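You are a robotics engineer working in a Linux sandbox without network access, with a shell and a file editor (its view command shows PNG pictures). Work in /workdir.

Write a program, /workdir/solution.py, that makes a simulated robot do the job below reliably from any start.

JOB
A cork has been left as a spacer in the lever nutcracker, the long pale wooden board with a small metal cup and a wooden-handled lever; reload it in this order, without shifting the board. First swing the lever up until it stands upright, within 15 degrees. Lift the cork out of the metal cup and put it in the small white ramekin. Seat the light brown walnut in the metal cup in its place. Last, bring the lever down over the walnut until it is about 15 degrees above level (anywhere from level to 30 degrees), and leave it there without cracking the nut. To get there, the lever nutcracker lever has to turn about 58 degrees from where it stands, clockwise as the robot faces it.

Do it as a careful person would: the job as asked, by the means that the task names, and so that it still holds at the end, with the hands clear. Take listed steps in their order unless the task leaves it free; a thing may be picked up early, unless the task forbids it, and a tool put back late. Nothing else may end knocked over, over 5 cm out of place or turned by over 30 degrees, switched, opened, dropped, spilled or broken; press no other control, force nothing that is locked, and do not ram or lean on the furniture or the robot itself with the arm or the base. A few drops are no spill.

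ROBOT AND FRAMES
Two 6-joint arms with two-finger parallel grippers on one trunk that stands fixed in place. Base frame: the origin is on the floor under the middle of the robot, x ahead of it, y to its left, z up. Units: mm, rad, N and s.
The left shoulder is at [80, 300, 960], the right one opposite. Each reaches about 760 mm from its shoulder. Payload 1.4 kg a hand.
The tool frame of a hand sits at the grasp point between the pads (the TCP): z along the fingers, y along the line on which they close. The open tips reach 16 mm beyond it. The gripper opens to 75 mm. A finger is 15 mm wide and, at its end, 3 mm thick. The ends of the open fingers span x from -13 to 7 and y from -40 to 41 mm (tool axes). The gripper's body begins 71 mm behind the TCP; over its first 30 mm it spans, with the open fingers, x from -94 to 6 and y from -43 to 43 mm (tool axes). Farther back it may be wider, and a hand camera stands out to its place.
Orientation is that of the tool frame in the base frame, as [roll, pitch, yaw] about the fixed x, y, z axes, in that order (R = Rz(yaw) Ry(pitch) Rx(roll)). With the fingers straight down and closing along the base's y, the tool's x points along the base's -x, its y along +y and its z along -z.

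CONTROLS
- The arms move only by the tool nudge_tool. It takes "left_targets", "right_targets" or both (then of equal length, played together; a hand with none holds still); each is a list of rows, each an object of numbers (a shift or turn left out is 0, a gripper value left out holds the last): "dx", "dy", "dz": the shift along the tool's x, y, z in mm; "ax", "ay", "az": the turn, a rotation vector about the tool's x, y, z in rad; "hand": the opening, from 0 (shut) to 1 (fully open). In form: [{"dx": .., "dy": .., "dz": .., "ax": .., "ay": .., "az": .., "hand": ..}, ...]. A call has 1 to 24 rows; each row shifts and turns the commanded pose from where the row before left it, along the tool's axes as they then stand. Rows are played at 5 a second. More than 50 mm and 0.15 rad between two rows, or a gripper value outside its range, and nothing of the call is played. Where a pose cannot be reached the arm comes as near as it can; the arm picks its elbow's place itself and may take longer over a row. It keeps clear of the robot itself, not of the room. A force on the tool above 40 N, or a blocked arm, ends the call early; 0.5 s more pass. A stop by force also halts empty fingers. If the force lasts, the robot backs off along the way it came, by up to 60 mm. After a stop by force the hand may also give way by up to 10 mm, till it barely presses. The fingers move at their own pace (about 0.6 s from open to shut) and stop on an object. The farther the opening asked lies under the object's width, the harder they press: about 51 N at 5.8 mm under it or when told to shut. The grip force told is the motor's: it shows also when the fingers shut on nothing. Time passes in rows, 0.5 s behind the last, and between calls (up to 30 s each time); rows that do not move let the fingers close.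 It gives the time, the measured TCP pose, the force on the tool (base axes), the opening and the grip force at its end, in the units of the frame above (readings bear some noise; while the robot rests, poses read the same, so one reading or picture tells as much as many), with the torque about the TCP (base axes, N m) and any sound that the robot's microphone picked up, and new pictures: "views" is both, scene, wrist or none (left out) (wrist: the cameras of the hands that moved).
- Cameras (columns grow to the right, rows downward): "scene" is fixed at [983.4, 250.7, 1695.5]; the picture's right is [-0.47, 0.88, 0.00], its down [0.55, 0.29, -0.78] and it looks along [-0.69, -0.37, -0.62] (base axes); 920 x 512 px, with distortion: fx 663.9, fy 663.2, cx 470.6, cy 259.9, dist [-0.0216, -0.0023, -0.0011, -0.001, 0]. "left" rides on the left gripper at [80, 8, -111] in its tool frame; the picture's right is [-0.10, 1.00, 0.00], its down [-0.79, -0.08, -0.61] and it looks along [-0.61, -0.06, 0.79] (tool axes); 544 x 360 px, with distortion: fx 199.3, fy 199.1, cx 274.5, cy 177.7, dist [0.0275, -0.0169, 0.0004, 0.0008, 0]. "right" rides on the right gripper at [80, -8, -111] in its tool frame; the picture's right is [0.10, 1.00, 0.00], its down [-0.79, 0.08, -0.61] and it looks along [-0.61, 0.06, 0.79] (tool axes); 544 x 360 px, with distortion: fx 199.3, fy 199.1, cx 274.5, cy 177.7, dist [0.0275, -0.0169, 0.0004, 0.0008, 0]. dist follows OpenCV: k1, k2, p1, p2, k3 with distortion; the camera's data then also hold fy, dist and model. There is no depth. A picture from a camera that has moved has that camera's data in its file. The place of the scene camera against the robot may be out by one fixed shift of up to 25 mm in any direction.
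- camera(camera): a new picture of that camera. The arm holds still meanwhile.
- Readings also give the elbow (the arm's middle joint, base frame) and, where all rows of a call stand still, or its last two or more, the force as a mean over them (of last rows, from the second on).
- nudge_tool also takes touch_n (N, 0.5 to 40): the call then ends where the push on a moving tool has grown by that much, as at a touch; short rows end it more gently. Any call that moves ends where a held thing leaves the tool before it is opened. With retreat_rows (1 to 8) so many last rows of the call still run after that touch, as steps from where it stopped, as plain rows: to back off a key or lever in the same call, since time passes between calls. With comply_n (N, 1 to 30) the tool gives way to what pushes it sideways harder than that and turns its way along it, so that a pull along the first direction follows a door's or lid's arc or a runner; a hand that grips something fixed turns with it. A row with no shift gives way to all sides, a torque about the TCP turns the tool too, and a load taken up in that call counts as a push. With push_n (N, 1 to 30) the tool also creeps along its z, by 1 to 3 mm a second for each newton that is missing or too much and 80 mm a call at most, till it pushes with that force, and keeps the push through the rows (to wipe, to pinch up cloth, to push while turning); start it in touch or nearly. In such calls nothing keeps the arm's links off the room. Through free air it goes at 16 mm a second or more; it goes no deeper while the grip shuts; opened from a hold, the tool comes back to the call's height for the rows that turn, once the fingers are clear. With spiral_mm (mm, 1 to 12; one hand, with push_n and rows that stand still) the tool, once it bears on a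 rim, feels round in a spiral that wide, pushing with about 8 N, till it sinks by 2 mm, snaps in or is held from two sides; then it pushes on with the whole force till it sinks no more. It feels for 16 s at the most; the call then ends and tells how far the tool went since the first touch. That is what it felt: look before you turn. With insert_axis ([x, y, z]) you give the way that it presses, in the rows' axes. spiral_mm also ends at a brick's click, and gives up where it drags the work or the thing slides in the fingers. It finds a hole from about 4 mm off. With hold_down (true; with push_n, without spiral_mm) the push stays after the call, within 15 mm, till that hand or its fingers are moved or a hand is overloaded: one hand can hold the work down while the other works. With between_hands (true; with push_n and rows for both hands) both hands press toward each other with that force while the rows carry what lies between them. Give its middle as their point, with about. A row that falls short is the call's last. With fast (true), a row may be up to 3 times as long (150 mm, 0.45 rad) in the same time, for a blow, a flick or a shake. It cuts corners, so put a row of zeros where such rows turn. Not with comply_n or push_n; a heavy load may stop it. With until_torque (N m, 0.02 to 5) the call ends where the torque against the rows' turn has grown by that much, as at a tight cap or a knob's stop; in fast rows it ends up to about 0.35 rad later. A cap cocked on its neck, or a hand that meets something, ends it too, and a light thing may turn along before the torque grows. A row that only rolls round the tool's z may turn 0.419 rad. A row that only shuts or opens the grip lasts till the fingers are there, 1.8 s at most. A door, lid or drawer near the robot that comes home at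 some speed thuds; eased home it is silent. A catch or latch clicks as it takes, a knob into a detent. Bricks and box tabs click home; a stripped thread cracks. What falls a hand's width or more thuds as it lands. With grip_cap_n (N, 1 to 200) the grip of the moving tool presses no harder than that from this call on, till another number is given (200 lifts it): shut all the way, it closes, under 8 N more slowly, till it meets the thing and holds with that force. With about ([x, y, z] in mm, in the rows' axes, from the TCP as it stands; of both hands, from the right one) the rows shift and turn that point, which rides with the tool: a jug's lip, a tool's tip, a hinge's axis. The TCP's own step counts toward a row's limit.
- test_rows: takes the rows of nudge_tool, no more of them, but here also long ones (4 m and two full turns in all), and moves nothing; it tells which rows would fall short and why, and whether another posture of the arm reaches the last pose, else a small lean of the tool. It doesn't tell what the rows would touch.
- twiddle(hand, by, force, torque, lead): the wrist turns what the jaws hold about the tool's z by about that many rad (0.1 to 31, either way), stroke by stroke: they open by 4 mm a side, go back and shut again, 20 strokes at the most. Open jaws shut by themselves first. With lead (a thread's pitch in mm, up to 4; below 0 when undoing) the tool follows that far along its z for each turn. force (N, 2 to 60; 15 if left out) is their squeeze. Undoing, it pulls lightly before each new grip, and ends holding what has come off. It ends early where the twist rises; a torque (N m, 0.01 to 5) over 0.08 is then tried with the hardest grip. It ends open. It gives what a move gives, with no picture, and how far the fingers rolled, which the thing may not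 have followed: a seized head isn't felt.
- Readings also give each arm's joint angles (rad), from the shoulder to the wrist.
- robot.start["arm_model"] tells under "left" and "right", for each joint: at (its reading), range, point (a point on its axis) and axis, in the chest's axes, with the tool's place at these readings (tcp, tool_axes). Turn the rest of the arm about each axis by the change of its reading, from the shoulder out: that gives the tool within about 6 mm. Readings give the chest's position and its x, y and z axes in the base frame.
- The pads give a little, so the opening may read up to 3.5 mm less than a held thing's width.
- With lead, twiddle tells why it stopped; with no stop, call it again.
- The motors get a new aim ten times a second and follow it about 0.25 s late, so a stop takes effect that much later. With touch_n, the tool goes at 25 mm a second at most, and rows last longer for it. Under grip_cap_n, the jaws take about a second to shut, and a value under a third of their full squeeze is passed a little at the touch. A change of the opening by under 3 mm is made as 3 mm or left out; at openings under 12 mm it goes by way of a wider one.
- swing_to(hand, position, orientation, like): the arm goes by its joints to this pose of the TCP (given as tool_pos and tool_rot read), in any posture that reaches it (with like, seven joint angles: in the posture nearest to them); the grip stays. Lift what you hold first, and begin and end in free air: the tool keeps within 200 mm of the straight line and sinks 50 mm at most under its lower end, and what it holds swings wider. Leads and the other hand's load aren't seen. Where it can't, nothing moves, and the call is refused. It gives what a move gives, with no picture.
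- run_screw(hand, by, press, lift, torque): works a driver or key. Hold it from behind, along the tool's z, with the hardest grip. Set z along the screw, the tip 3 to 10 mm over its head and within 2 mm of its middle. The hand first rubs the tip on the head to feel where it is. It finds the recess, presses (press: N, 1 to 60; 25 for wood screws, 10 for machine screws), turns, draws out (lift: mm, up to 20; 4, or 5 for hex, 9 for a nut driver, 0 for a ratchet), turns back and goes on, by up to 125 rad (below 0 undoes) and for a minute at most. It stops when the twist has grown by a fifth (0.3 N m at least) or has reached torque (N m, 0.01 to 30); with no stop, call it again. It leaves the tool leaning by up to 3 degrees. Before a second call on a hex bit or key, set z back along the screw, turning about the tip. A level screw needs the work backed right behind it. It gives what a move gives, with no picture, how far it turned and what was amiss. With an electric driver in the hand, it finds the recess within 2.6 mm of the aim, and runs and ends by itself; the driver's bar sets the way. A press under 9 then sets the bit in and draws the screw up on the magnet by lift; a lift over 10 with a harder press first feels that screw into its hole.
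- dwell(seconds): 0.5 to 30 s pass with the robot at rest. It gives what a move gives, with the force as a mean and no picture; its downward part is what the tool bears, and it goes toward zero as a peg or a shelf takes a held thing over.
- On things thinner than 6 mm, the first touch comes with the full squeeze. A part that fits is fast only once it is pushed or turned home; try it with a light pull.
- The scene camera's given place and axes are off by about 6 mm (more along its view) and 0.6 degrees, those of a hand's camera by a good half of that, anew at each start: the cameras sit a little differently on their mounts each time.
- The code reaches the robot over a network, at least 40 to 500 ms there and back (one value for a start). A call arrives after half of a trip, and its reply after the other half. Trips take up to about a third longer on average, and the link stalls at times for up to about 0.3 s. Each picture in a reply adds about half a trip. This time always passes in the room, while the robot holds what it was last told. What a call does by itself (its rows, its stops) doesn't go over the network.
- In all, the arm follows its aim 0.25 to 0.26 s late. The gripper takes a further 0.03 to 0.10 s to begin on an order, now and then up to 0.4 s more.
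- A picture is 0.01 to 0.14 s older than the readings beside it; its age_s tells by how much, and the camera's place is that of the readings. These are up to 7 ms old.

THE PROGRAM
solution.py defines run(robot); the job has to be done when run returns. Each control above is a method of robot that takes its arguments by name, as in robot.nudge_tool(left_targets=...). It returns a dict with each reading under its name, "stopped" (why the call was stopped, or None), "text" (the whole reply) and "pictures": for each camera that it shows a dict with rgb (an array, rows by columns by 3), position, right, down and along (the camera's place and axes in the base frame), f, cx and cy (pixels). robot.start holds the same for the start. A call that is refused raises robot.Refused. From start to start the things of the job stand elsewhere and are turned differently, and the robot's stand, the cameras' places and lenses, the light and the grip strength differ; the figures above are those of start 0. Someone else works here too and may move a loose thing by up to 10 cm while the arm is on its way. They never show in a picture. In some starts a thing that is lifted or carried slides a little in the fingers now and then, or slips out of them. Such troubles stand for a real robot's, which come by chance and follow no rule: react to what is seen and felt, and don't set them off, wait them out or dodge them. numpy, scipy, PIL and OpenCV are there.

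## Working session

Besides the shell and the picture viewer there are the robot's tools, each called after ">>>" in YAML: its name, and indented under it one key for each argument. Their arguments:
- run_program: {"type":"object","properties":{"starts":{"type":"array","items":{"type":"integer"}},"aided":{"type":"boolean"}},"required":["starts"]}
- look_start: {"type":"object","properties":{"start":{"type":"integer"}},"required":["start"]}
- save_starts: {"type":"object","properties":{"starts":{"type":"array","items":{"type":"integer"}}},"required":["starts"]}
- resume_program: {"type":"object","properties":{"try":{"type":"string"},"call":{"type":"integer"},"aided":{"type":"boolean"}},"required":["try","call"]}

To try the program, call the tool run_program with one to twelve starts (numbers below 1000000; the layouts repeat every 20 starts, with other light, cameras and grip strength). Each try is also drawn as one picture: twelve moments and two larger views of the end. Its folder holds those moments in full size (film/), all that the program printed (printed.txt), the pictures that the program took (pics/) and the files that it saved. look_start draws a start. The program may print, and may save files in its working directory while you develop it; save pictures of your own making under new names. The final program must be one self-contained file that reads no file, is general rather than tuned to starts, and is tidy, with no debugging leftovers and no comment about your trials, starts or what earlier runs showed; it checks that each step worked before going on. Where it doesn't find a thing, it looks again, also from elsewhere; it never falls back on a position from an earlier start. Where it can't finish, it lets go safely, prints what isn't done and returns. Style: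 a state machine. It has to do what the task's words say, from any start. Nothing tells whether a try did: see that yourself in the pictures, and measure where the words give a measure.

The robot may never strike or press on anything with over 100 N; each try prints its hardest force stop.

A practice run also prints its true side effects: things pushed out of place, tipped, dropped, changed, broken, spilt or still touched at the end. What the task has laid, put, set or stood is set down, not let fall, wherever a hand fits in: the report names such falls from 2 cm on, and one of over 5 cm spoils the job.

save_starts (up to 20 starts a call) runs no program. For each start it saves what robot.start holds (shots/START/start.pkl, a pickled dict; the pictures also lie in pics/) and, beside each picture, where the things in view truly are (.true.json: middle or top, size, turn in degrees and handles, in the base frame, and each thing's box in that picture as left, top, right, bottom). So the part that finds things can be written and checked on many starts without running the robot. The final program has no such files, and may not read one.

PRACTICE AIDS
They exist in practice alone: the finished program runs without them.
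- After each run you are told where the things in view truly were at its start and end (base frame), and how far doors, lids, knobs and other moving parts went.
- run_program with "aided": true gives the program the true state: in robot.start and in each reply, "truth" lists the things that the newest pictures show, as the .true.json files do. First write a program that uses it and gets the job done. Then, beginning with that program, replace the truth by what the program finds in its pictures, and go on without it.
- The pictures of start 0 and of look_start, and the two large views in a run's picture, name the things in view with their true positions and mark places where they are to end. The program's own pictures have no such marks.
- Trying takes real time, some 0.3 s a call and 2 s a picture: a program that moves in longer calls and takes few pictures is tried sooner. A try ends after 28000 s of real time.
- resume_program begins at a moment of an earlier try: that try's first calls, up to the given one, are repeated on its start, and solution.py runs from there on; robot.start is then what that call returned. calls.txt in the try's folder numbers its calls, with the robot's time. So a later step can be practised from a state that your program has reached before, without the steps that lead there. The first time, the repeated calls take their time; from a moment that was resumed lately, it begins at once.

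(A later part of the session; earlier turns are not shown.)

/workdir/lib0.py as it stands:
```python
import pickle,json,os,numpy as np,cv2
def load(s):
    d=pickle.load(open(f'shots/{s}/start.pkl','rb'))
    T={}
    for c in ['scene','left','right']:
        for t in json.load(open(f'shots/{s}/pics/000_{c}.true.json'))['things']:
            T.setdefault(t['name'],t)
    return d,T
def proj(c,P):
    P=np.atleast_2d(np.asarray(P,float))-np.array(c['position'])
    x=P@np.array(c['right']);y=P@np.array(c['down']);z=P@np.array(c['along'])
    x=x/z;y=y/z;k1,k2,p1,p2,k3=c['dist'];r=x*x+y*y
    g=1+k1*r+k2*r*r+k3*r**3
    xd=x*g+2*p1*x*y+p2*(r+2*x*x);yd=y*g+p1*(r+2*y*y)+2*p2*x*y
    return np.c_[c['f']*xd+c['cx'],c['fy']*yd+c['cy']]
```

View /workdir/v/z.png

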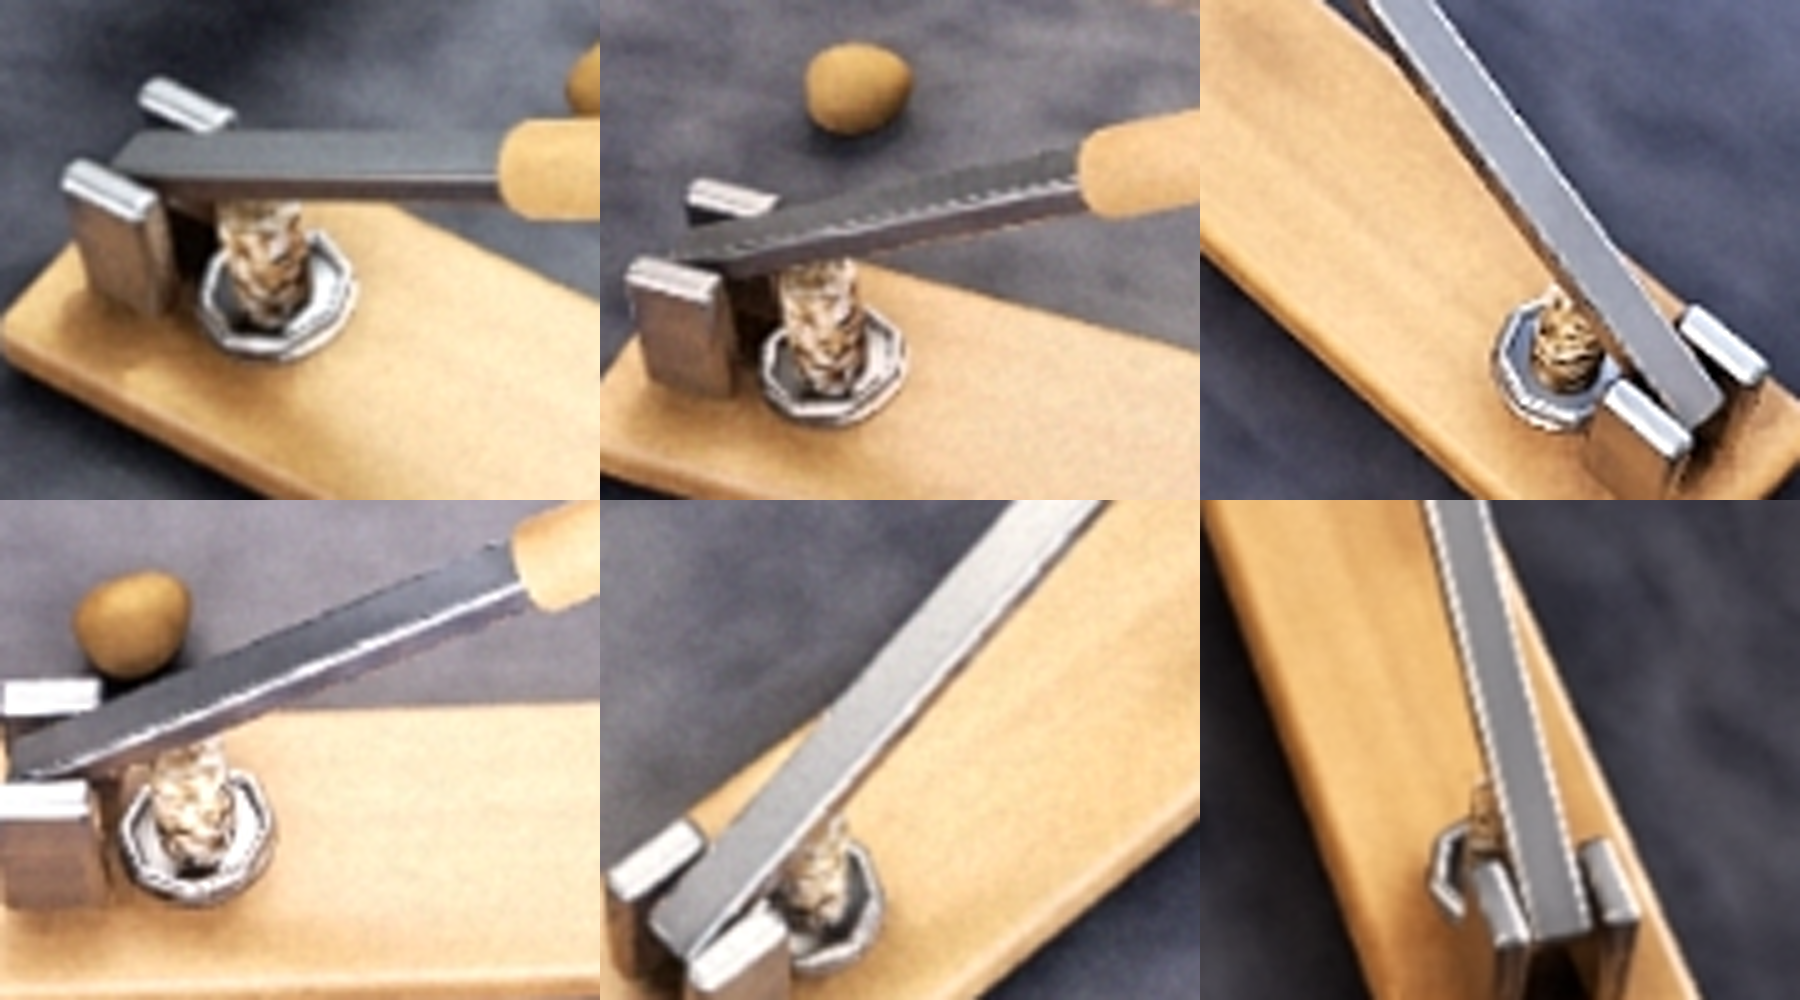

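View /workdir/v/z2.png

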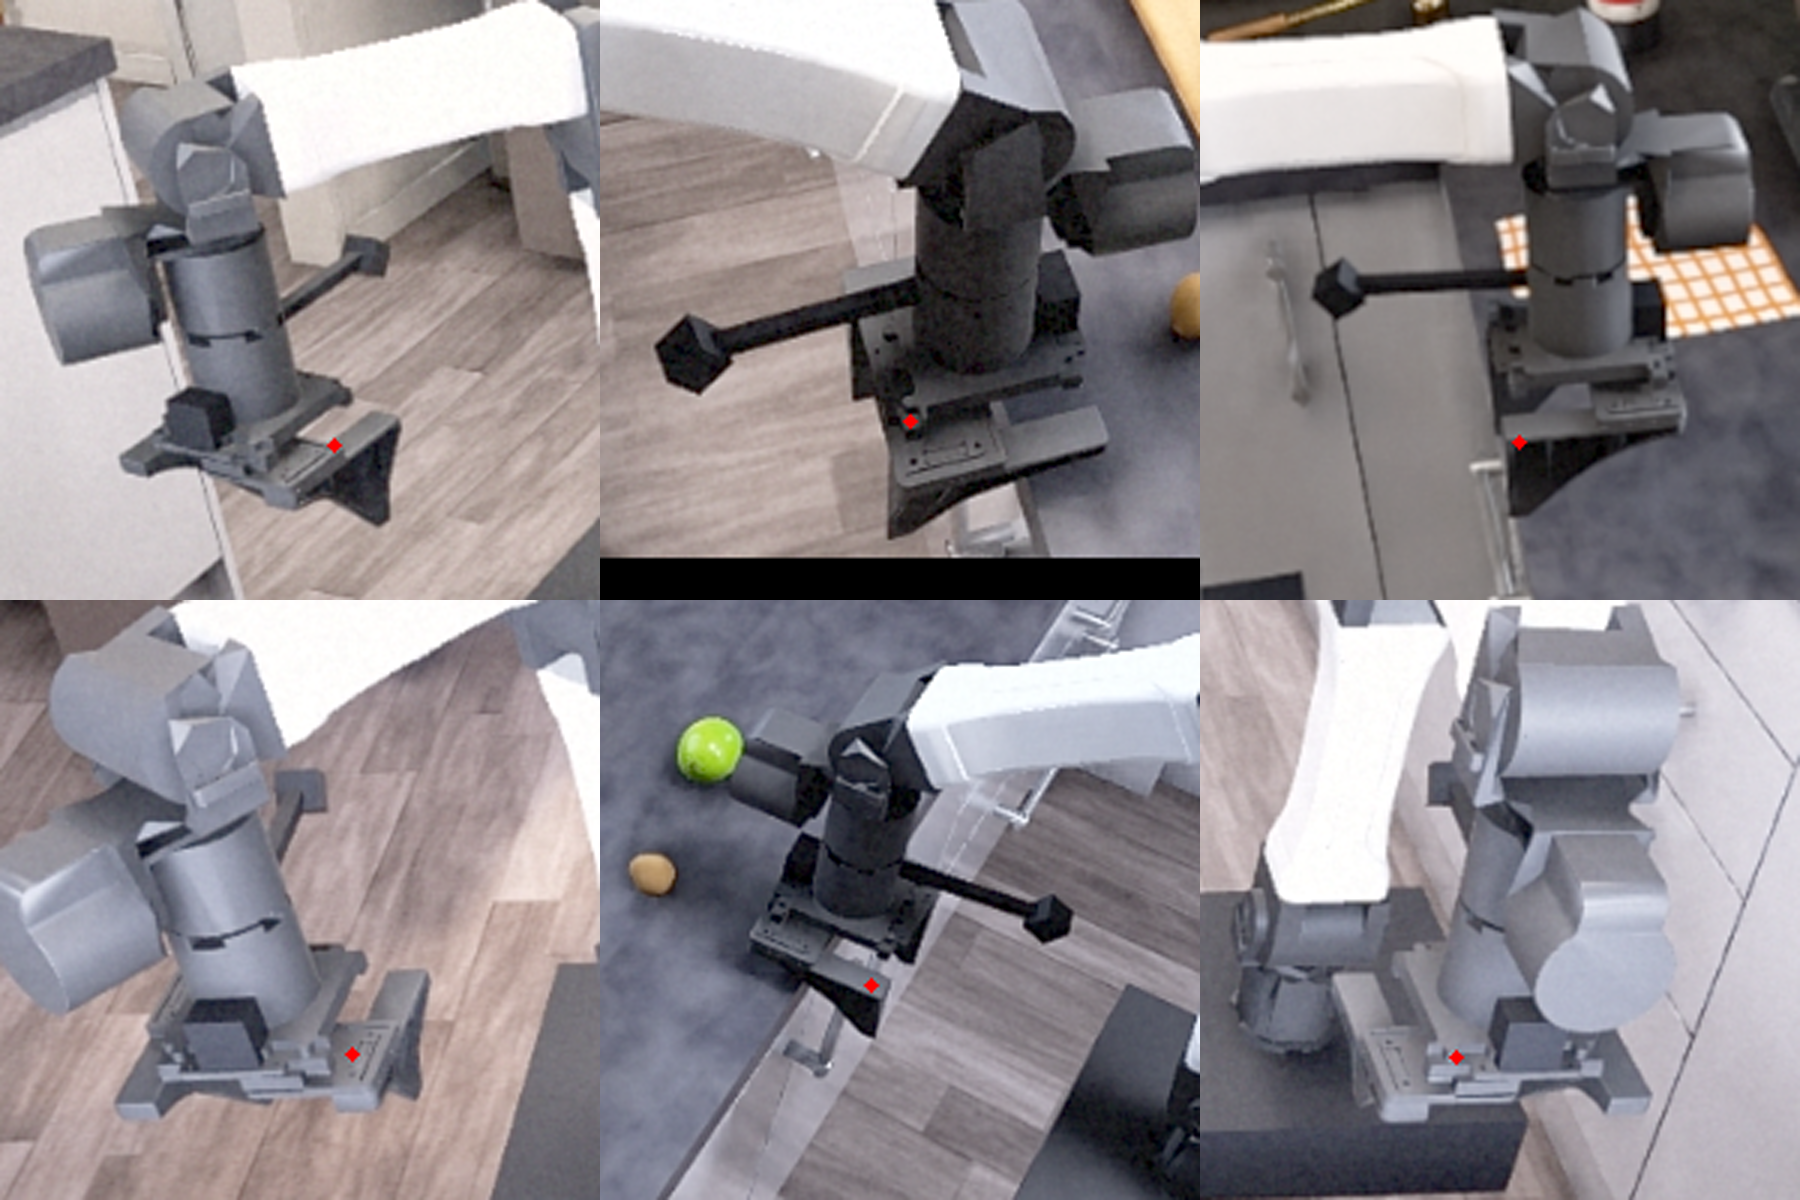

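```bash
cd /workdir; cat > solution.py <<'E'
import numpy as np, os, sys, time
from scipy.spatial.transform import Rotation as Rot
def run(robot):
    print(os.getcwd(), [m for m in dir(robot) if not m.startswith('_')])
    def show(tag,r,h='right'):
        print(tag,'t',r['t'],r[h+'_tool_pos'],r[h+'_tool_rot'],r[h+'_contact_force'],r[h+'_width'],r[h+'_joint angles'],r['stopped'])
    show('start',robot.start)
    r=robot.nudge_tool(right_targets=[{'dz':-40}]*5,left_targets=[{'dz':-40}]*5)
    print(r['text']); print(r.keys())
    for i in range(3):
        r=robot.nudge_tool(right_targets=[{}]); show('zero',r)
    for i in range(4):
        r=robot.nudge_tool(right_targets=[{'dz':-2}]); show('up2',r)
    for i in range(8):
        r=robot.nudge_tool(right_targets=[{'dz':2}]); show('down2',r)
    for i in range(4):
        r=robot.nudge_tool(right_targets=[{'dy':2}]); show('y2',r)
    for i in range(6):
        r=robot.nudge_tool(right_targets=[{'dy':-2}]); show('y-2',r)
    r=robot.test_rows(right_targets=[{'dx':-100},{'dx':-200}]); print(r)
    r=robot.swing_to(hand='right',position=[420,-300,1120],orientation=Rot.from_matrix(Rot.from_euler('y',-0.5).as_matrix()@np.diag([-1,1,-1])).as_euler('xyz').tolist()); show('swing',r); print(r['text'])
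    r=robot.nudge_tool(right_targets=[{}],views='both'); show('zero',r)
    r=robot.nudge_tool(right_targets=[{'hand':0.}],views='wrist'); show('shut',r)
    r=robot.camera(camera='left'); print(r['text'], r.keys())
E
```

```text
(no output)
```

>>> run_program:
  starts: [0]
  aided: true

```text
start 0: the program ran to its end; ended at 26 s after 31 calls; force stops 0; side effects: none; picture: runs/002_start0/film.png
truly, at the start (base frame, mm): lever nutcracker lever middle [560.0, -109.0, 1046.0], turned to -29.8 degrees (shut -95.0, open 6.0); bottle cork middle [560.0, -203.0, 955.0], turned 90.0 degrees; ramekin middle [452.0, 133.0, 933.0], turned -108.0 degrees; walnut middle [439.0, -168.0, 924.0], turned -165.0 degrees; nutcracker cup top [560.0, -203.0, 935.0], turned -180.0 degrees; lime middle [520.0, -495.0, 933.0], turned 90.0 degrees; lever nutcracker middle [560.0, -123.0, 945.0], turned -180.0 degrees; top baking drawer middle [587.0, 400.0, 781.0], slid to 0.0 (shut 0.0, open 430.0); bench cloth middle [498.0, 572.0, 911.0], its own corners [[607.0, 479.0, 911.0], [592.0, 676.0, 911.0], [394.0, 662.0, 911.0], [409.0, 465.0, 911.0]], 100% lying open; kitchen scale tare button middle [684.0, 345.0, 929.0], slid to -0.0 (shut 0.0, open 2.0); third baking drawer middle [586.0, 400.0, 636.0], slid to 0.0 (shut 0.0, open 430.0); bowl cupboard left door middle [390.0, -151.0, 511.0], turned to 0.0 degrees (shut 0.0, open 95.0); juice glass middle [690.0, -505.0, 953.0], turned 90.0 degrees
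truly, at the end (base frame, mm): lever nutcracker lever middle [560.0, -109.0, 1046.0], turned to -29.8 degrees (shut -95.0, open 6.0); bottle cork middle [560.0, -203.0, 955.0], turned 90.0 degrees; ramekin middle [452.0, 133.0, 933.0], turned -108.0 degrees; walnut middle [439.0, -168.0, 924.0], turned -165.0 degrees; nutcracker cup top [560.0, -203.0, 935.0], turned -180.0 degrees; lime middle [520.0, -495.0, 933.0], turned 90.0 degrees; lever nutcracker middle [560.0, -123.0, 945.0], turned -180.0 degrees; bench cloth middle [498.0, 572.0, 911.0], its own corners [[607.0, 479.0, 911.0], [592.0, 676.0, 911.0], [394.0, 662.0, 911.0], [409.0, 465.0, 911.0]], 100% lying open; juice glass middle [690.0, -505.0, 953.0], turned 90.0 degrees; top baking drawer middle [587.0, 400.0, 781.0], slid to 0.0 (shut 0.0, open 430.0); half orange middle [810.0, -225.0, 935.0], turned 90.0 degrees
truly, parts that move: lever nutcracker lever turns from -95 (shut) to 6 (open) degrees: -29.8 at the start, -29.8 to -29.8 on the way, -29.8 at the end; top baking drawer slides from 0 (shut) to 430 (open) mm: 0 at the start, 0 to 0 on the way, 0 at the end; kitchen scale tare button slides from 0 (shut) to 2 (open) mm: -0 at the start, -0 to -0 on the way, -0 at the end; third baking drawer slides from 0 (shut) to 430 (open) mm: 0 at the start, 0 to 0 on the way, 0 at the end; bowl cupboard left door turns from 0 (shut) to 95 (open) degrees: 0 at the start, 0 to 0 on the way, 0 at the end
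nut', 'centre': [439.0, -168.0, 924.0], 'size': [34.0, 31.0, 31.0], 'yaw': -165.0, 'tilt': 22, 'foot_top_z': [902.0, 945.0]}, {'name': 'nutcracker cup', 'top': [560.0, -203.0, 935.0], 'size': [34.0, 34.0], 'yaw': -180.0}, {'name': 'lime', 'centre': [520.0, -495.0, 933.0], 'size': [59.0, 48.0, 46.0], 'yaw': 90.0, 'tilt': 0, 'foot_top_z': [910.0, 956.0]}, {'name': 'lever nutcracker', 'centre': [560.0, -123.0, 945.0], 'size': [90.0, 295.0, 70.0], 'yaw': -180.0, 'tilt': 0, 'foot_top_z': [910.0, 980.0]}, {'name': 'bench cloth', 'centre': [498.0, 572.0, 911.0], 'corners': [[394.0, 662.0, 911.0], [409.0, 465.0, 911.0], [607.0, 479.0, 911.0], [592.0, 676.0, 911.0]], 'top_z': 911.0, 'own_corners': [[607.0, 479.0, 911.0], [592.0, 676.0, 911.0], [394.0, 662.0, 911.0], [409.0, 465.0, 911.0]], 'lies_open': 1.0}, {'name': 'top baking drawer', 'centre': [587.0, 400.0, 781.0], 'handles': [[348.0, 400.0, 808.0]], 'moves': 'slides', 'axis': [-1.0, 0.0, 0.0], 'now': 0.0, 'shut_open': [0.0, 430.0]}, {'name': 'kitchen scale tare button', 'centre': [684.0, 345.0, 929.0], 'handles': [[684.0, 345.0, 931.0]], 'moves': 'slides', 'axis': [0.0, 0.0, -1.0], 'now': -0.0, 'shut_open': [0.0, 2.0]}, {'name': 'juice glass', 'centre': [690.0, -505.0, 953.0], 'size': [68.0, 65.0, 85.0], 'yaw': 90.0, 'tilt': 0, 'foot_top_z': [910.0, 995.0]}], 'pictures': {}}
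swing t 23.1 [419.3, -300.7, 1119.2] [-3.138, 0.496, -3.142] [-6.4, 0.1, -7.0] 75.0 [0.0, 0.187, 0.0, 1.073, 1.386, 1.574, 0.0] None
t: 23.1
left_tool_pos: [304.1, 299.9, 1033.2]
left_tool_rot: [3.133, 0.004, 3.129]
left_contact_force: [-3.6, 0.4, -3.6]
left_moment: [-0.01, -0.06, 0.0]
left_width: 75.0
left_grasp_force: 0.0
left_joint angles: [0.007, 0.077, 0.0, 1.534, 1.529, 1.58, -0.005]
left_elbow: [99.9, 300.0, 1222.9]
right_tool_pos: [419.3, -300.7, 1119.2]
right_tool_rot: [-3.138, 0.496, -3.142]
right_contact_force: [-6.4, 0.1, -7.0]
right_moment: [-0.02, -0.06, 0.02]
right_width: 75.0
right_grasp_force: 0.0
right_joint angles: [0.0, 0.187, 0.0, 1.073, 1.386, 1.574, 0.0]
right_elbow: [129.1, -300.1, 1219.2]
chest position: [-0.1, 0.1, 960.1]
chest axes: [[1.0, 0.0, 0.0], [0.0, 1.0, 0.0], [0.0, 0.0, 1.0]]
zero t 23.9 [420.2, -300.8, 1119.8] [-3.138, 0.499, -3.142] [2.3, 1.3, 2.4] 75.0 [0.0, 0.185, 0.0, 1.073, 1.382, 1.574, -0.002] None
shut t 25.2 [420.2, -300.4, 1119.7] [-3.136, 0.499, -3.14] [-0.3, 0.6, 0.0] 0.0 [0.002, 0.185, 0.0, 1.073, 1.382, 1.574, -0.002] None
taken dict_keys(['stopped', 'text', 'taken', 'truth', 'pictures'])
```

```bash
cd /workdir; cut -c1-420 runs/002_start0/printed.txt | head -60; ls -R runs/002_start0; head -5 runs/002_start0/calls.txt
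```

```text
/workdir/runs/002_start0 ['Refused', 'start']
start t 0.0 [307.4, -300.2, 884.5] [-3.136, 0.007, -3.135] [-0.4, 0.3, -0.2] 75.0 [0.003, 0.138, 0.0, 2.065, 0.93, 1.576, -0.003] None
t: 1.4
left_tool_pos: [304.0, 300.3, 1033.1]
left_tool_rot: [3.133, 0.002, 3.131]
left_contact_force: [-4.5, 0.0, -3.6]
left_moment: [-0.01, -0.04, 0.02]
left_width: 75.0
left_grasp_force: 0.1
left_joint angles: [0.005, 0.077, 0.0, 1.534, 1.529, 1.58, -0.005]
left_elbow: [99.9, 300.0, 1222.9]
left hand out of reach, approached as far as the arm can: row 4 (row 4: joint 4 at its end (1 is at the shoulder); short by 11.0 mm and 0.0 rad)
right_tool_pos: [304.9, -299.0, 1034.6]
right_tool_rot: [-3.136, 0.01, -3.133]
right_contact_force: [-3.3, -0.6, -2.5]
right_moment: [0.01, -0.08, 0.02]
right_width: 75.0
right_grasp_force: 0.0
right_joint angles: [0.007, 0.075, 0.0, 1.529, 1.527, 1.576, -0.002]
right_elbow: [100.0, -300.0, 1222.9]
right hand out of reach, approached as far as the arm can: row 4 (row 4: joint 4 at its end (1 is at the shoulder); short by 9.0 mm and 0.0 rad)
left joints allow a turn about the tool's z of: [2.094, -2.094]
right joints allow a turn about the tool's z of: [2.094, -2.094]
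chest position: [-0.1, 0.1, 960.1]
chest axes: [[1.0, 0.0, 0.0], [0.0, 1.0, 0.0], [0.0, 0.0, 1.0]]
dict_keys(['stopped', 'text', 't', 'left_tool_pos', 'left_tool_rot', 'left_contact_force', 'left_moment', 'left_width', 'left_grasp_force', 'left_joint angles', 'left_elbow', 'left hand out of reach, approached as far as the arm can', 'right_tool_pos', 'right_tool_rot', 'right_contact_force', 'right_moment', 'right_width', 'right_grasp_force', 'right_joint angles', 'right_elbow', 'right hand out of reach, approached 
zero t 2.2 [305.0, -299.2, 1034.6] [-3.136, 0.01, -3.133] [-2.5, 0.9, -1.8] 75.0 [0.007, 0.073, 0.0, 1.529, 1.527, 1.576, -0.002] None
zero t 3.1 [305.0, -299.2, 1034.6] [-3.136, 0.01, -3.133] [-2.7, 0.2, -3.1] 75.0 [0.007, 0.073, 0.0, 1.529, 1.527, 1.576, -0.002] None
zero t 3.9 [305.0, -299.2, 1034.6] [-3.136, 0.01, -3.133] [-3.0, -0.3, -1.9] 75.0 [0.007, 0.073, 0.0, 1.529, 1.527, 1.576, -0.002] None
up2 t 4.7 [305.0, -299.0, 1034.7] [-3.136, 0.012, -3.133] [0.0, -0.3, -0.8] 75.0 [0.007, 0.073, 0.0, 1.529, 1.527, 1.576, -0.002] None
up2 t 5.5 [305.0, -299.4, 1034.7] [-3.136, 0.012, -3.133] [-1.4, 0.4, -1.6] 75.0 [0.005, 0.073, 0.0, 1.529, 1.527, 1.576, -0.002] None
up2 t 6.3 [304.5, -299.6, 1035.3] [-3.136, 0.01, -3.133] [-1.7, 0.2, -2.1] 75.0 [0.007, 0.073, 0.0, 1.527, 1.531, 1.576, -0.002] None
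up2 t 7.1 [304.7, -300.0, 1035.3] [-3.136, 0.01, -3.133] [-2.2, 0.4, -2.3] 75.0 [0.005, 0.073, 0.0, 1.527, 1.531, 1.576, -0.003] None
down2 t 8.0 [305.2, -299.7, 1035.3] [-3.136, 0.012, -3.133] [0.8, 0.3, 0.5] 75.0 [0.003, 0.073, 0.0, 1.527, 1.529, 1.576, -0.003] None
down2 t 8.8 [306.2, -299.8, 1034.1] [-3.136, 0.016, -3.133] [2.1, 0.3, 1.1] 75.0 [0.005, 0.073, 0.0, 1.531, 1.522, 1.576, -0.003] None
down2 t 9.6 [306.3, -299.8, 1032.5] [-3.136, 0.016, -3.133] [0.7, -0.1, 2.2] 75.0 [0.005, 0.073, 0.0, 1.536, 1.517, 1.576, -0.003] None
down2 t 10.4 [305.6, -299.5, 1029.1] [-3.136, 0.01, -3.133] [2.4, 0.2, 1.8] 75.0 [0.005, 0.073, 0.0, 1.552, 1.506, 1.576, -0.003] None
down2 t 11.2 [306.2, -300.0, 1027.1] [-3.136, 0.01, -3.133] [2.4, 0.2, 2.4] 75.0 [0.005, 0.073, 0.0, 1.56, 1.497, 1.576, -0.003] None
down2 t 12.0 [306.4, -299.6, 1025.4] [-3.136, 0.01, -3.133] [2.2, -0.4, 2.0] 75.0 [0.005, 0.073, 0.0, 1.567, 1.491, 1.576, -0.003] None
down2 t 12.9 [306.6, -299.8, 1023.0] [-3.136, 0.01, -3.133] [3.2, 0.0, 1.9] 75.0 [0.005, 0.073, 0.0, 1.576, 1.484, 1.576, -0.003] None
down2 t 13.7 [305.9, -299.8, 1020.4] [-3.137, 0.007, -3.133] [3.0, 0.5, 1.7] 75.0 [0.005, 0.072, 0.0, 1.588, 1.475, 1.576, -0.003] None
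y2 t 14.5 [305.9, -298.5, 1020.5] [-3.137, 0.007, -3.133] [2.4, -0.5, 1.6] 75.0 [0.009, 0.072, 0.0, 1.588, 1.475, 1.576, 0.0] None
y2 t 15.3 [306.4, -296.5, 1019.7] [-3.137, 0.007, -3.133] [0.8, -1.2, 0.3] 75.0 [0.016, 0.073, 0.0, 1.59, 1.471, 1.576, 0.007] None
y2 t 16.1 [306.2, -294.4, 1019.9] [-3.137, 0.007, -3.133] [2.7, -0.5, 0.5] 75.0 [0.023, 0.072, 0.0, 1.592, 1.471, 1.576, 0.014] None
y2 t 16.9 [306.1, -292.6, 1019.9] [-3.137, 0.007, -3.133] [3.0, -1.4, 1.6] 75.0 [0.03, 0.072, 0.0, 1.592, 1.471, 1.576, 0.021] None
y-2 t 17.8 [306.3, -293.4, 1019.9] [-3.137, 0.007, -3.134] [2.1, 0.1, 1.1] 75.0 [0.026, 0.072, 0.0, 1.592, 1.471, 1.576, 0.019] None
y-2 t 18.6 [306.2, -294.4, 1020.0] [-3.137, 0.007, -3.134] [2.1, 0.8, 1.4] 75.0 [0.023, 0.072, 0.0, 1.592, 1.471, 1.576, 0.016] None
y-2 t 19.4 [306.1, -296.4, 1020.1] [-3.137, 0.007, -3.134] [0.6, 0.4, -1.0] 75.0 [0.016, 0.072, 0.0, 1.592, 1.471, 1.576, 0.009] None
y-2 t 20.2 [306.2, -298.1, 1019.9] [-3.137, 0.007, -3.134] [2.2, 0.9, 0.6] 75.0 [0.01, 0.072, 0.0, 1.592, 1.471, 1.576, 0.003] None
y-2 t 21.0 [306.3, -300.4, 1020.0] [-3.137, 0.007, -3.134] [2.1, 1.2, 1.4] 75.0 [0.003, 0.072, 0.0, 1.592, 1.471, 1.576, -0.005] None
y-2 t 21.8 [306.2, -301.8, 1019.8] [-3.137, 0.007, -3.134] [1.3, 1.5, 1.3] 75.0 [-0.002, 0.072, 0.0, 1.592, 1.471, 1.576, -0.01] None
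{'stopped': None, 'text': 'right hand would fall short: row 1, 2 (row 1: joint 4 at its end (1 is at the shoulder); short by 21.0 mm and 0.0 rad; no clear posture reaches the last pose from here)', 'right hand would fall short': 'row 1, 2 (row 1: joint 4 at its end (1 is at the shoulder); short by 21.0 mm and 0.0 rad; no clear posture reaches the last pose from here)', 'truth': [{'name': 'lever nutcracker lever', 'ce
swing t 23.1 [419.3, -300.7, 1119.2] [-3.138, 0.496, -3.142] [-6.4, 0.1, -7.0] 75.0 [0.0, 0.187, 0.0, 1.073, 1.386, 1.574, 0.0] None
t: 23.1
left_tool_pos: [304.1, 299.9, 1033.2]
left_tool_rot: [3.133, 0.004, 3.129]
left_contact_force: [-3.6, 0.4, -3.6]
left_moment: [-0.01, -0.06, 0.0]
left_width: 75.0
left_grasp_force: 0.0
runs/002_start0:
calls.txt
film
film.png
pics
printed.txt
solution.py

runs/002_start0/film:
00_0s.png
01_6s.png
02_6s.png
03_11s.png
04_11s.png
05_17s.png
06_17s.png
07_23s.png
08_23s.png
09_24s.png
10_24s.png
11_26s.png

runs/002_start0/pics:
000_left.json
000_left.png
000_right.json
000_right.png
000_scene.json
000_scene.png
033_right.json
033_right.png
033_scene.json
033_scene.png
034_right.json
034_right.png
035_left.json
035_left.png
1 1.4 s nudge_tool
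2 2.2 s nudge_tool
3 3.1 s nudge_tool
4 3.9 s nudge_tool
5 4.7 s nudge_tool
```

```bash
cd /workdir; cat > kin.py <<'E'
import numpy as np
from scipy.spatial.transform import Rotation as Rot
SIDE={'left':1,'right':-1}
def ik(hand,p,R):
    s=SIDE[hand]
    w=np.asarray(p,float)-44*R[:,0]-166.5*R[:,2]-[60,300*s,960]
    h=np.arctan2(w[1],w[0]); f=np.array([np.cos(h),np.sin(h),0]); l=np.array([-f[1],f[0],0]);up=np.array([0,0,1.])
    z=R[:,2]
    yaw=np.arcsin(np.clip(z@l,-1,1)); pitch=np.arctan2(z@f,z[2])%(2*np.pi)
    a=np.hypot(w[0],w[1])-20-74*np.sin(pitch); b=w[2]-74*np.cos(pitch)
    d=np.hypot(a,b); c=(d*d-264**2-252.3**2)/(2*264*252.3)
    if abs(c)>1: return None
    e=np.arccos(c); q2=np.arctan2(a,b)-np.arctan2(252.3*np.sin(e),264+252.3*np.cos(e))
    q4=e+0.2402; q5=pitch-q2-q4
    x0=np.cos(pitch)*f-np.sin(pitch)*up
    roll=np.arctan2(np.cross(x0,R[:,0])@z,x0@R[:,0])
    return np.array([-s*h,q2,0,q4,q5,np.pi/2+s*yaw,-s*roll])
LO=np.array([-2.58,-1.53,-1,0.45,-1.535,0.035,-2.059]);HI=np.array([3.0,2.05,1,3.05,1.535,3.106,2.059])
def margin(hand,p,R):
    q=ik(hand,p,R)
    return -1 if q is None else min((q-LO).min(),(HI-q).min())
def pose(head,tilt,lean=0.):
    return (Rot.from_euler('z',head,degrees=True)*Rot.from_euler('x',lean,degrees=True)*Rot.from_euler('y',-tilt,degrees=True)).as_matrix()@np.diag([-1.,1,-1])
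E
python3 -c "
from kin import *
print(ik('right',[419.3,-300.7,1119.2],Rot.from_euler('xyz',[-3.138, 0.496, -3.142]).as_matrix()).round(3))
print(ik('left',[306.1, 300.1, 884.9],Rot.from_euler('xyz',[3.133, 0.004, 3.131]).as_matrix()).round(3))
print(ik('right',[306.1, -292.6, 1019.9],Rot.from_euler('xyz',[-3.137, 0.007, -3.133]).as_matrix()).round(3))
C=np.array([983.4,250.7,1695.5]);M=np.array([520,-60,1380.]);v=(M-C)/np.linalg.norm(M-C)
a=np.cross(v,[0,0,1]);a/=np.linalg.norm(a);b=np.cross(v,a)
for name in ['y','-y','x','-x','-z']:
  best=[]
  for t in np.radians(np.arange(0,360,10)):
    z=np.cos(t)*a+np.sin(t)*b; s=-1 if '-' in name else 1
    if 'y' in name: R=np.c_[np.cross(s*v,z),s*v,z]
    elif 'x' in name: R=np.c_[s*v,np.cross(z,s*v),z]
    else: R=np.c_[z,np.cross(-v,z),-v]
    p=M-R@[-20,0,-60]
    best.append((margin('right',p,R),p.round().tolist(),Rot.from_matrix(R).as_euler('xyz').round(3).tolist()))
  print(name,max(best))
"
```

```text
[-0.     0.185  0.     1.074  1.386  1.574  0.   ]
[ 0.006  0.136  0.     2.065  0.936  1.579 -0.004]
[0.03  0.072 0.    1.59  1.472 1.576 0.021]
y (-1, [564.0, -88.0, 1343.0], [-2.563, -0.45, -1.257])
-y (-1, [564.0, -90.0, 1346.0], [2.115, 0.958, 1.227])
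x (-1, [547.0, -97.0, 1337.0], [-2.269, 0.515, -2.551])
-x (-1, [576.0, -78.0, 1356.0], [2.269, -0.515, 0.591])
-z (np.float64(0.5897907106573004), [576.0, -46.0, 1407.0], [-1.05, 0.152, -0.894])
```

```bash
cd /workdir; python3 -c "
from kin import *
C=np.array([983.4,250.7,1695.5])
for name in ['y','-y','x','-x','-z']:
  best=[]
  for M in [np.array([x,y,z]) for x in (400,450,500,550,600) for y in (-100,-30,40) for z in (1150,1200,1250,1300,1350)]:
   v=(M-C)/np.linalg.norm(M-C)
   a=np.cross(v,[0,0,1]);a/=np.linalg.norm(a);b=np.cross(v,a)
   for t in np.radians(np.arange(0,360,15)):
    z=np.cos(t)*a+np.sin(t)*b; s=-1 if '-' in name else 1
    if 'y' in name: R=np.c_[np.cross(s*v,z),s*v,z]
    elif 'x' in name: R=np.c_[s*v,np.cross(z,s*v),z]
    else: R=np.c_[z,np.cross(-v,z),-v]
    p=M-R@[-20,0,-60]
    for h in ['left','right']:
     if margin(h,p,R)>0.05: best.append((round(-np.linalg.norm(M-C)),h,p.round().tolist(),Rot.from_matrix(R).as_euler('xyz').round(3).tolist()))
  print(name,max(best) if best else None)
"
```

```text
y (-726, 'right', [439.0, 100.0, 1234.0], [-1.571, 0.91, 0.376])
-y (-623, 'left', [580.0, -16.0, 1297.0], [1.265, 0.843, 0.053])
x (-630, 'left', [500.0, -23.0, 1352.0], [-1.309, 0.58, -2.731])
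-x (-593, 'left', [582.0, -9.0, 1374.0], [1.309, -0.622, 0.453])
-z (-593, 'left', [607.0, 52.0, 1373.0], [-0.778, 0.612, -0.591])
```

```bash
cd /workdir; cat kin.py > solution.py; cat >> solution.py <<'E'
import pickle
def run(robot):
    out=[]
    def snap(tag,r):
        out.append((tag,{k:v for k,v in r.items()})); pickle.dump(out,open('data.pkl','wb'))
    def swing(h,p,R):
        try: return robot.swing_to(hand=h,position=list(map(float,p)),orientation=Rot.from_matrix(R).as_euler('xyz').tolist())
        except robot.Refused as e: print('refused',p,e)
    robot.nudge_tool(right_targets=[{'dz':-35}]*4,left_targets=[{'dz':-35}]*4)
    swing('left',[400,300,1250],pose(0,70))
    for p,o in [([580.0, -16.0, 1297.0], [1.265, 0.843, 0.053]),([582.0, -9.0, 1374.0], [1.309, -0.622, 0.453]),([607.0, 52.0, 1373.0], [-0.778, 0.612, -0.591]),([500.0, -23.0, 1352.0], [-1.309, 0.58, -2.731])]:
        swing('left',p,Rot.from_euler('xyz',o).as_matrix())
        for w in (1,0.55,0):
            snap('hand',robot.nudge_tool(left_targets=[{'hand':w},{}],views='both'))
    swing('left',[400,300,1250],pose(0,70))
    robot.nudge_tool(left_targets=[{'hand':1}])
    for p,R in [([400,-200,1130],pose(10,35)),([450,-150,1100],pose(0,30)),([470,-200,1020],pose(0,35)),([500,-200,990],pose(0,45)),([490,-200,985],pose(0,55)),([500,-160,1000],pose(-30,45))]:
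        print(margin('right',p,R))
        swing('right',p,R)
        snap('view',robot.nudge_tool(right_targets=[{}],views='wrist'))
E
```

```text
(no output)
```

>>> run_program:
  starts: [0]
  aided: true

```text
start 0: the program ran to its end; ended at 34 s after 32 calls; force stops 0; side effects: none; picture: runs/003_start0/film.png
truly, at the start (base frame, mm): lever nutcracker lever middle [560.0, -109.0, 1046.0], turned to -29.8 degrees (shut -95.0, open 6.0); bottle cork middle [560.0, -203.0, 955.0], turned 90.0 degrees; ramekin middle [452.0, 133.0, 933.0], turned -108.0 degrees; walnut middle [439.0, -168.0, 924.0], turned -165.0 degrees; nutcracker cup top [560.0, -203.0, 935.0], turned -180.0 degrees; lime middle [520.0, -495.0, 933.0], turned 90.0 degrees; lever nutcracker middle [560.0, -123.0, 945.0], turned -180.0 degrees; top baking drawer middle [587.0, 400.0, 781.0], slid to 0.0 (shut 0.0, open 430.0); bench cloth middle [498.0, 572.0, 911.0], its own corners [[607.0, 479.0, 911.0], [592.0, 676.0, 911.0], [394.0, 662.0, 911.0], [409.0, 465.0, 911.0]], 100% lying open; kitchen scale tare button middle [684.0, 345.0, 929.0], slid to -0.0 (shut 0.0, open 2.0); third baking drawer middle [586.0, 400.0, 636.0], slid to 0.0 (shut 0.0, open 430.0); bowl cupboard left door middle [390.0, -151.0, 511.0], turned to 0.0 degrees (shut 0.0, open 95.0); juice glass middle [690.0, -505.0, 953.0], turned 90.0 degrees
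truly, at the end (base frame, mm): lever nutcracker lever middle [560.0, -109.0, 1046.0], turned to -29.8 degrees (shut -95.0, open 6.0); bottle cork middle [560.0, -203.0, 955.0], turned 90.0 degrees; ramekin middle [452.0, 133.0, 933.0], turned -108.0 degrees; walnut middle [439.0, -168.0, 924.0], turned -165.0 degrees; nutcracker cup top [560.0, -203.0, 935.0], turned -180.0 degrees; lever nutcracker middle [560.0, -123.0, 945.0], turned -180.0 degrees; half orange middle [810.0, -225.0, 935.0], turned 90.0 degrees; lime middle [520.0, -495.0, 933.0], turned 90.0 degrees; small plastic board middle [850.0, -225.0, 913.0], turned 90.0 degrees; juice glass middle [690.0, -505.0, 953.0], turned 90.0 degrees; half orange middle [895.0, -225.0, 935.0], turned 90.0 degrees; hand coffee mill crank middle [801.0, 110.0, 1108.0], turned to -0.0 degrees (shut 0.0, open 360.0); lever orange press middle [813.0, -355.0, 1022.0], turned -90.0 degrees; coffee mill drawer middle [778.0, 180.0, 950.0], turned -90.0 degrees
truly, parts that move: lever nutcracker lever turns from -95 (shut) to 6 (open) degrees: -29.8 at the start, -29.8 to -29.8 on the way, -29.8 at the end; top baking drawer slides from 0 (shut) to 430 (open) mm: 0 at the start, 0 to 0 on the way, 0 at the end; kitchen scale tare button slides from 0 (shut) to 2 (open) mm: -0 at the start, -0 to -0 on the way, -0 at the end; third baking drawer slides from 0 (shut) to 430 (open) mm: 0 at the start, 0 to 0 on the way, 0 at the end; bowl cupboard left door turns from 0 (shut) to 95 (open) degrees: 0 at the start, 0 to 0 on the way, 0 at the end; hand coffee mill crank turns from 0 (shut) to 360 (open) degrees: -0 at the start, -0 to -0 on the way, -0 at the end
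refused [580.0, -16.0, 1297.0] it found no way there; nothing moved
refused [582.0, -9.0, 1374.0] it found no way there; nothing moved
refused [607.0, 52.0, 1373.0] it found no way there; nothing moved
refused [500.0, -23.0, 1352.0] it found no way there; nothing moved
0.2746923291757093
0.1533595594974153
0.7009835261690838
1.0
1.0
0.6685956007587306
```

```bash
cd /workdir; python3 -c "
from lib0 import *
D=pickle.load(open('runs/003_start0/data.pkl','rb'))
ims=[]
for tag,r in D:
    if tag=='view':
        c=r['pictures']['right'];im=cv2.resize(c['rgb'][:,:,::-1],None,fx=1.6,fy=1.6,interpolation=cv2.INTER_CUBIC)
        for P in [[560,-203,975],[560,-241,970],[560,-54,1077],[439,-168,924],[515,-270.5,930],[515,24.5,930]]:
            cv2.circle(im,tuple((proj(c,P)[0]*1.6).astype(int)),3,(0,0,255),-1)
        ims.append(im)
cv2.imwrite('v/z.png',np.vstack([np.hstack(ims[i:i+2]) for i in (0,2,4)]))
"
```

```text
(no output)
```

View /workdir/v/z.png

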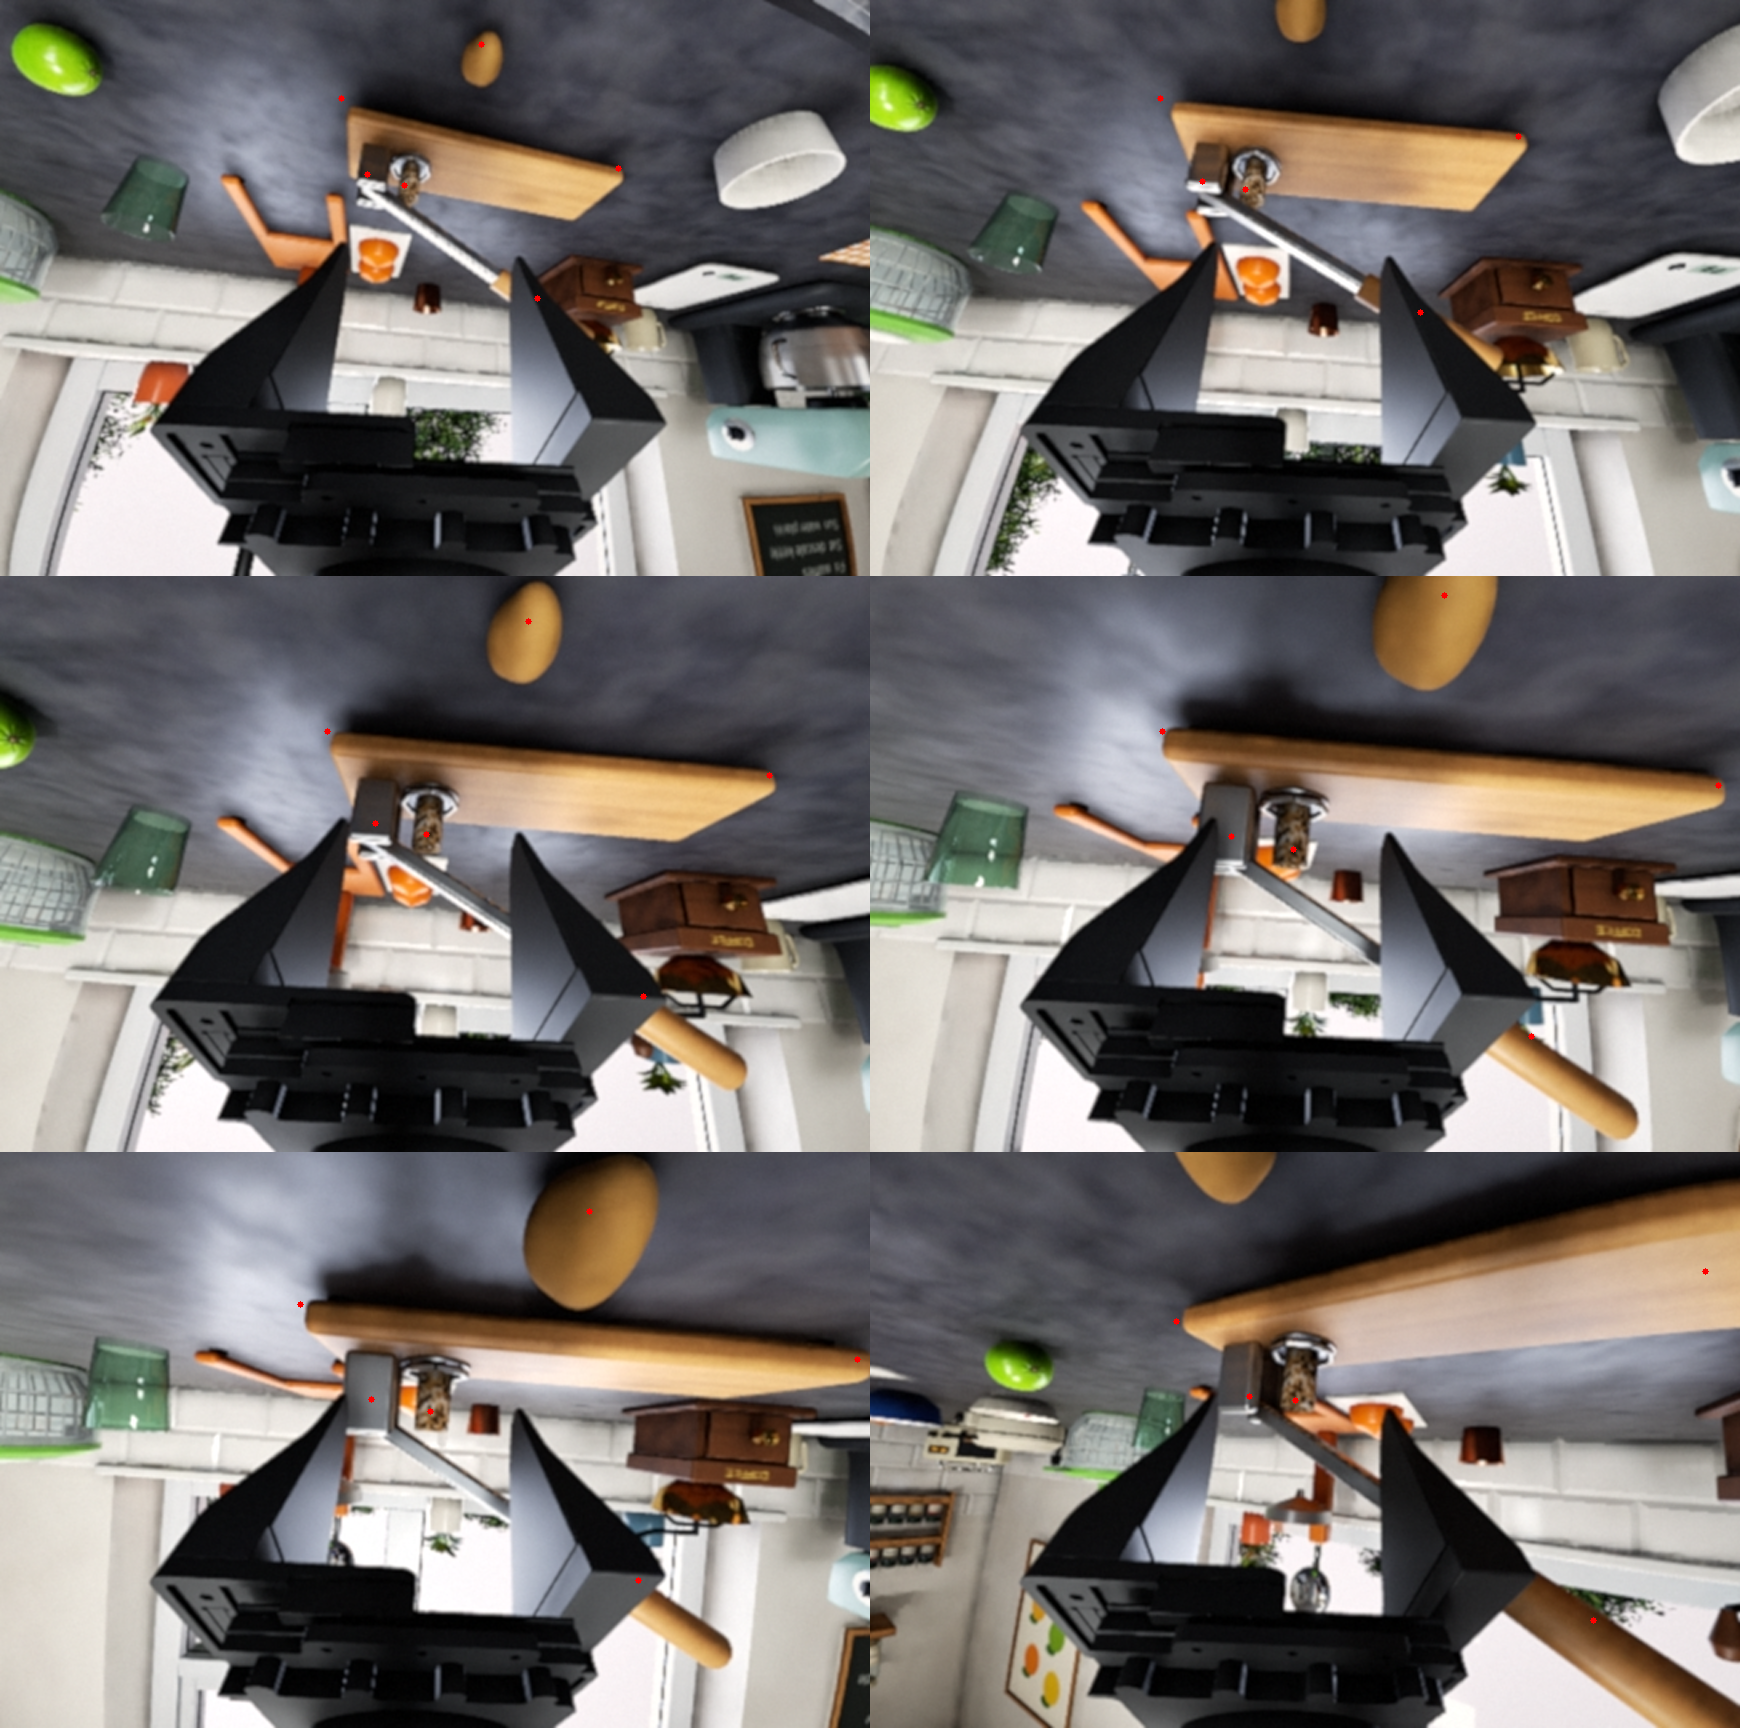

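```bash
cd /workdir; cat >> kin.py <<'E'
def fk(hand,q):
    s=SIDE[hand]; h=-s*q[0]; f=np.array([np.cos(h),np.sin(h),0]); l=np.array([-f[1],f[0],0]);up=np.array([0,0,1.])
    d=lambda a:np.sin(a)*f+np.cos(a)*up
    pitch=q[1]+q[3]+q[4]; yaw=s*(q[5]-np.pi/2); roll=-s*q[6]
    w=np.array([60,300*s,960])+20*f+264*d(q[1])+252.3*d(q[1]+q[3]-0.2402)+74*d(pitch)
    z=np.cos(yaw)*d(pitch)+np.sin(yaw)*l; x0=d(pitch+np.pi/2)
    x=np.cos(roll)*x0+np.sin(roll)*np.cross(z,x0)
    return w+44*x+166.5*z,np.c_[x,np.cross(z,x),z]
import pickle
class Rig:
    def __init__(s,robot): s.robot=robot; s.r=robot.start; s.out=[]
    def pose(s,h): return np.array(s.r[h+'_tool_pos']),Rot.from_euler('xyz',s.r[h+'_tool_rot']).as_matrix()
    def play(s,h,poses,step=40,**kw):
        p,R=s.pose(h); rows=[]
        for p1,R1 in poses:
            rv=Rot.from_matrix(R.T@R1).as_rotvec(); dp=np.asarray(p1)-p
            n=int(max(np.linalg.norm(dp)/step,np.linalg.norm(rv)/0.14))+1
            for i in range(n):
                d=R.T@dp/n
                rows.append(dict(zip(['dx','dy','dz','ax','ay','az'],map(float,[*d,*(rv/n)])))); R=R@Rot.from_rotvec(rv/n).as_matrix()
            p=np.asarray(p1)
        for i in range(0,len(rows),24):
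            s.r=s.robot.nudge_tool(**{h+'_targets':rows[i:i+24]},**kw)
            ex=[l for l in s.r['text'].split('\n') if not l.startswith(('t:','left_','right_','chest','truth'))]
            if ex: print('  !',ex)
            if s.r['stopped']: break
        return s.r
    def line(s,h,p,R,**kw): return s.play(h,[(np.array(p,float),R)],**kw)
    def joint(s,h,p,R):
        q0=ik(h,*s.pose(h));q1=ik(h,p,R); n=int(abs(q1-q0).max()/0.06)+1
        return s.play(h,[fk(h,q0+(q1-q0)*(i+1)/n) for i in range(n)],step=48)
    def grip(s,h,w,**kw):
        s.r=s.robot.nudge_tool(**{h+'_targets':[{'hand':w/75},{}]},**kw); return s.r
    def snap(s,h,tag,views='wrist'):
        s.r=s.robot.nudge_tool(**{h+'_targets':[{}]},views=views)
        s.out.append((tag,h,dict(s.r))); pickle.dump(s.out,open('data.pkl','wb')); return s.r
    def true(s,name):
        for t in s.r['truth']:
            if t['name']==name: return t
E
cat kin.py > solution.py; cat >> solution.py <<'E'
def run(robot):
    g=Rig(robot)
    g.r=robot.nudge_tool(right_targets=[{'dz':-35}]*4,left_targets=[{'dz':-35}]*4)
    g.joint('left',[400,300,1250],pose(0,70))
    for p,o in [([580.0, -16.0, 1297.0], [1.265, 0.843, 0.053]),([582.0, -9.0, 1374.0], [1.309, -0.622, 0.453]),([607.0, 52.0, 1373.0], [-0.778, 0.612, -0.591]),([500.0, -23.0, 1352.0], [-1.309, 0.58, -2.731])]:
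        g.joint('left',p,Rot.from_euler('xyz',o).as_matrix())
        for w in (75,40,0):
            g.grip('left',w); g.snap('left','hand','both')
E
```

```text
(no output)
```

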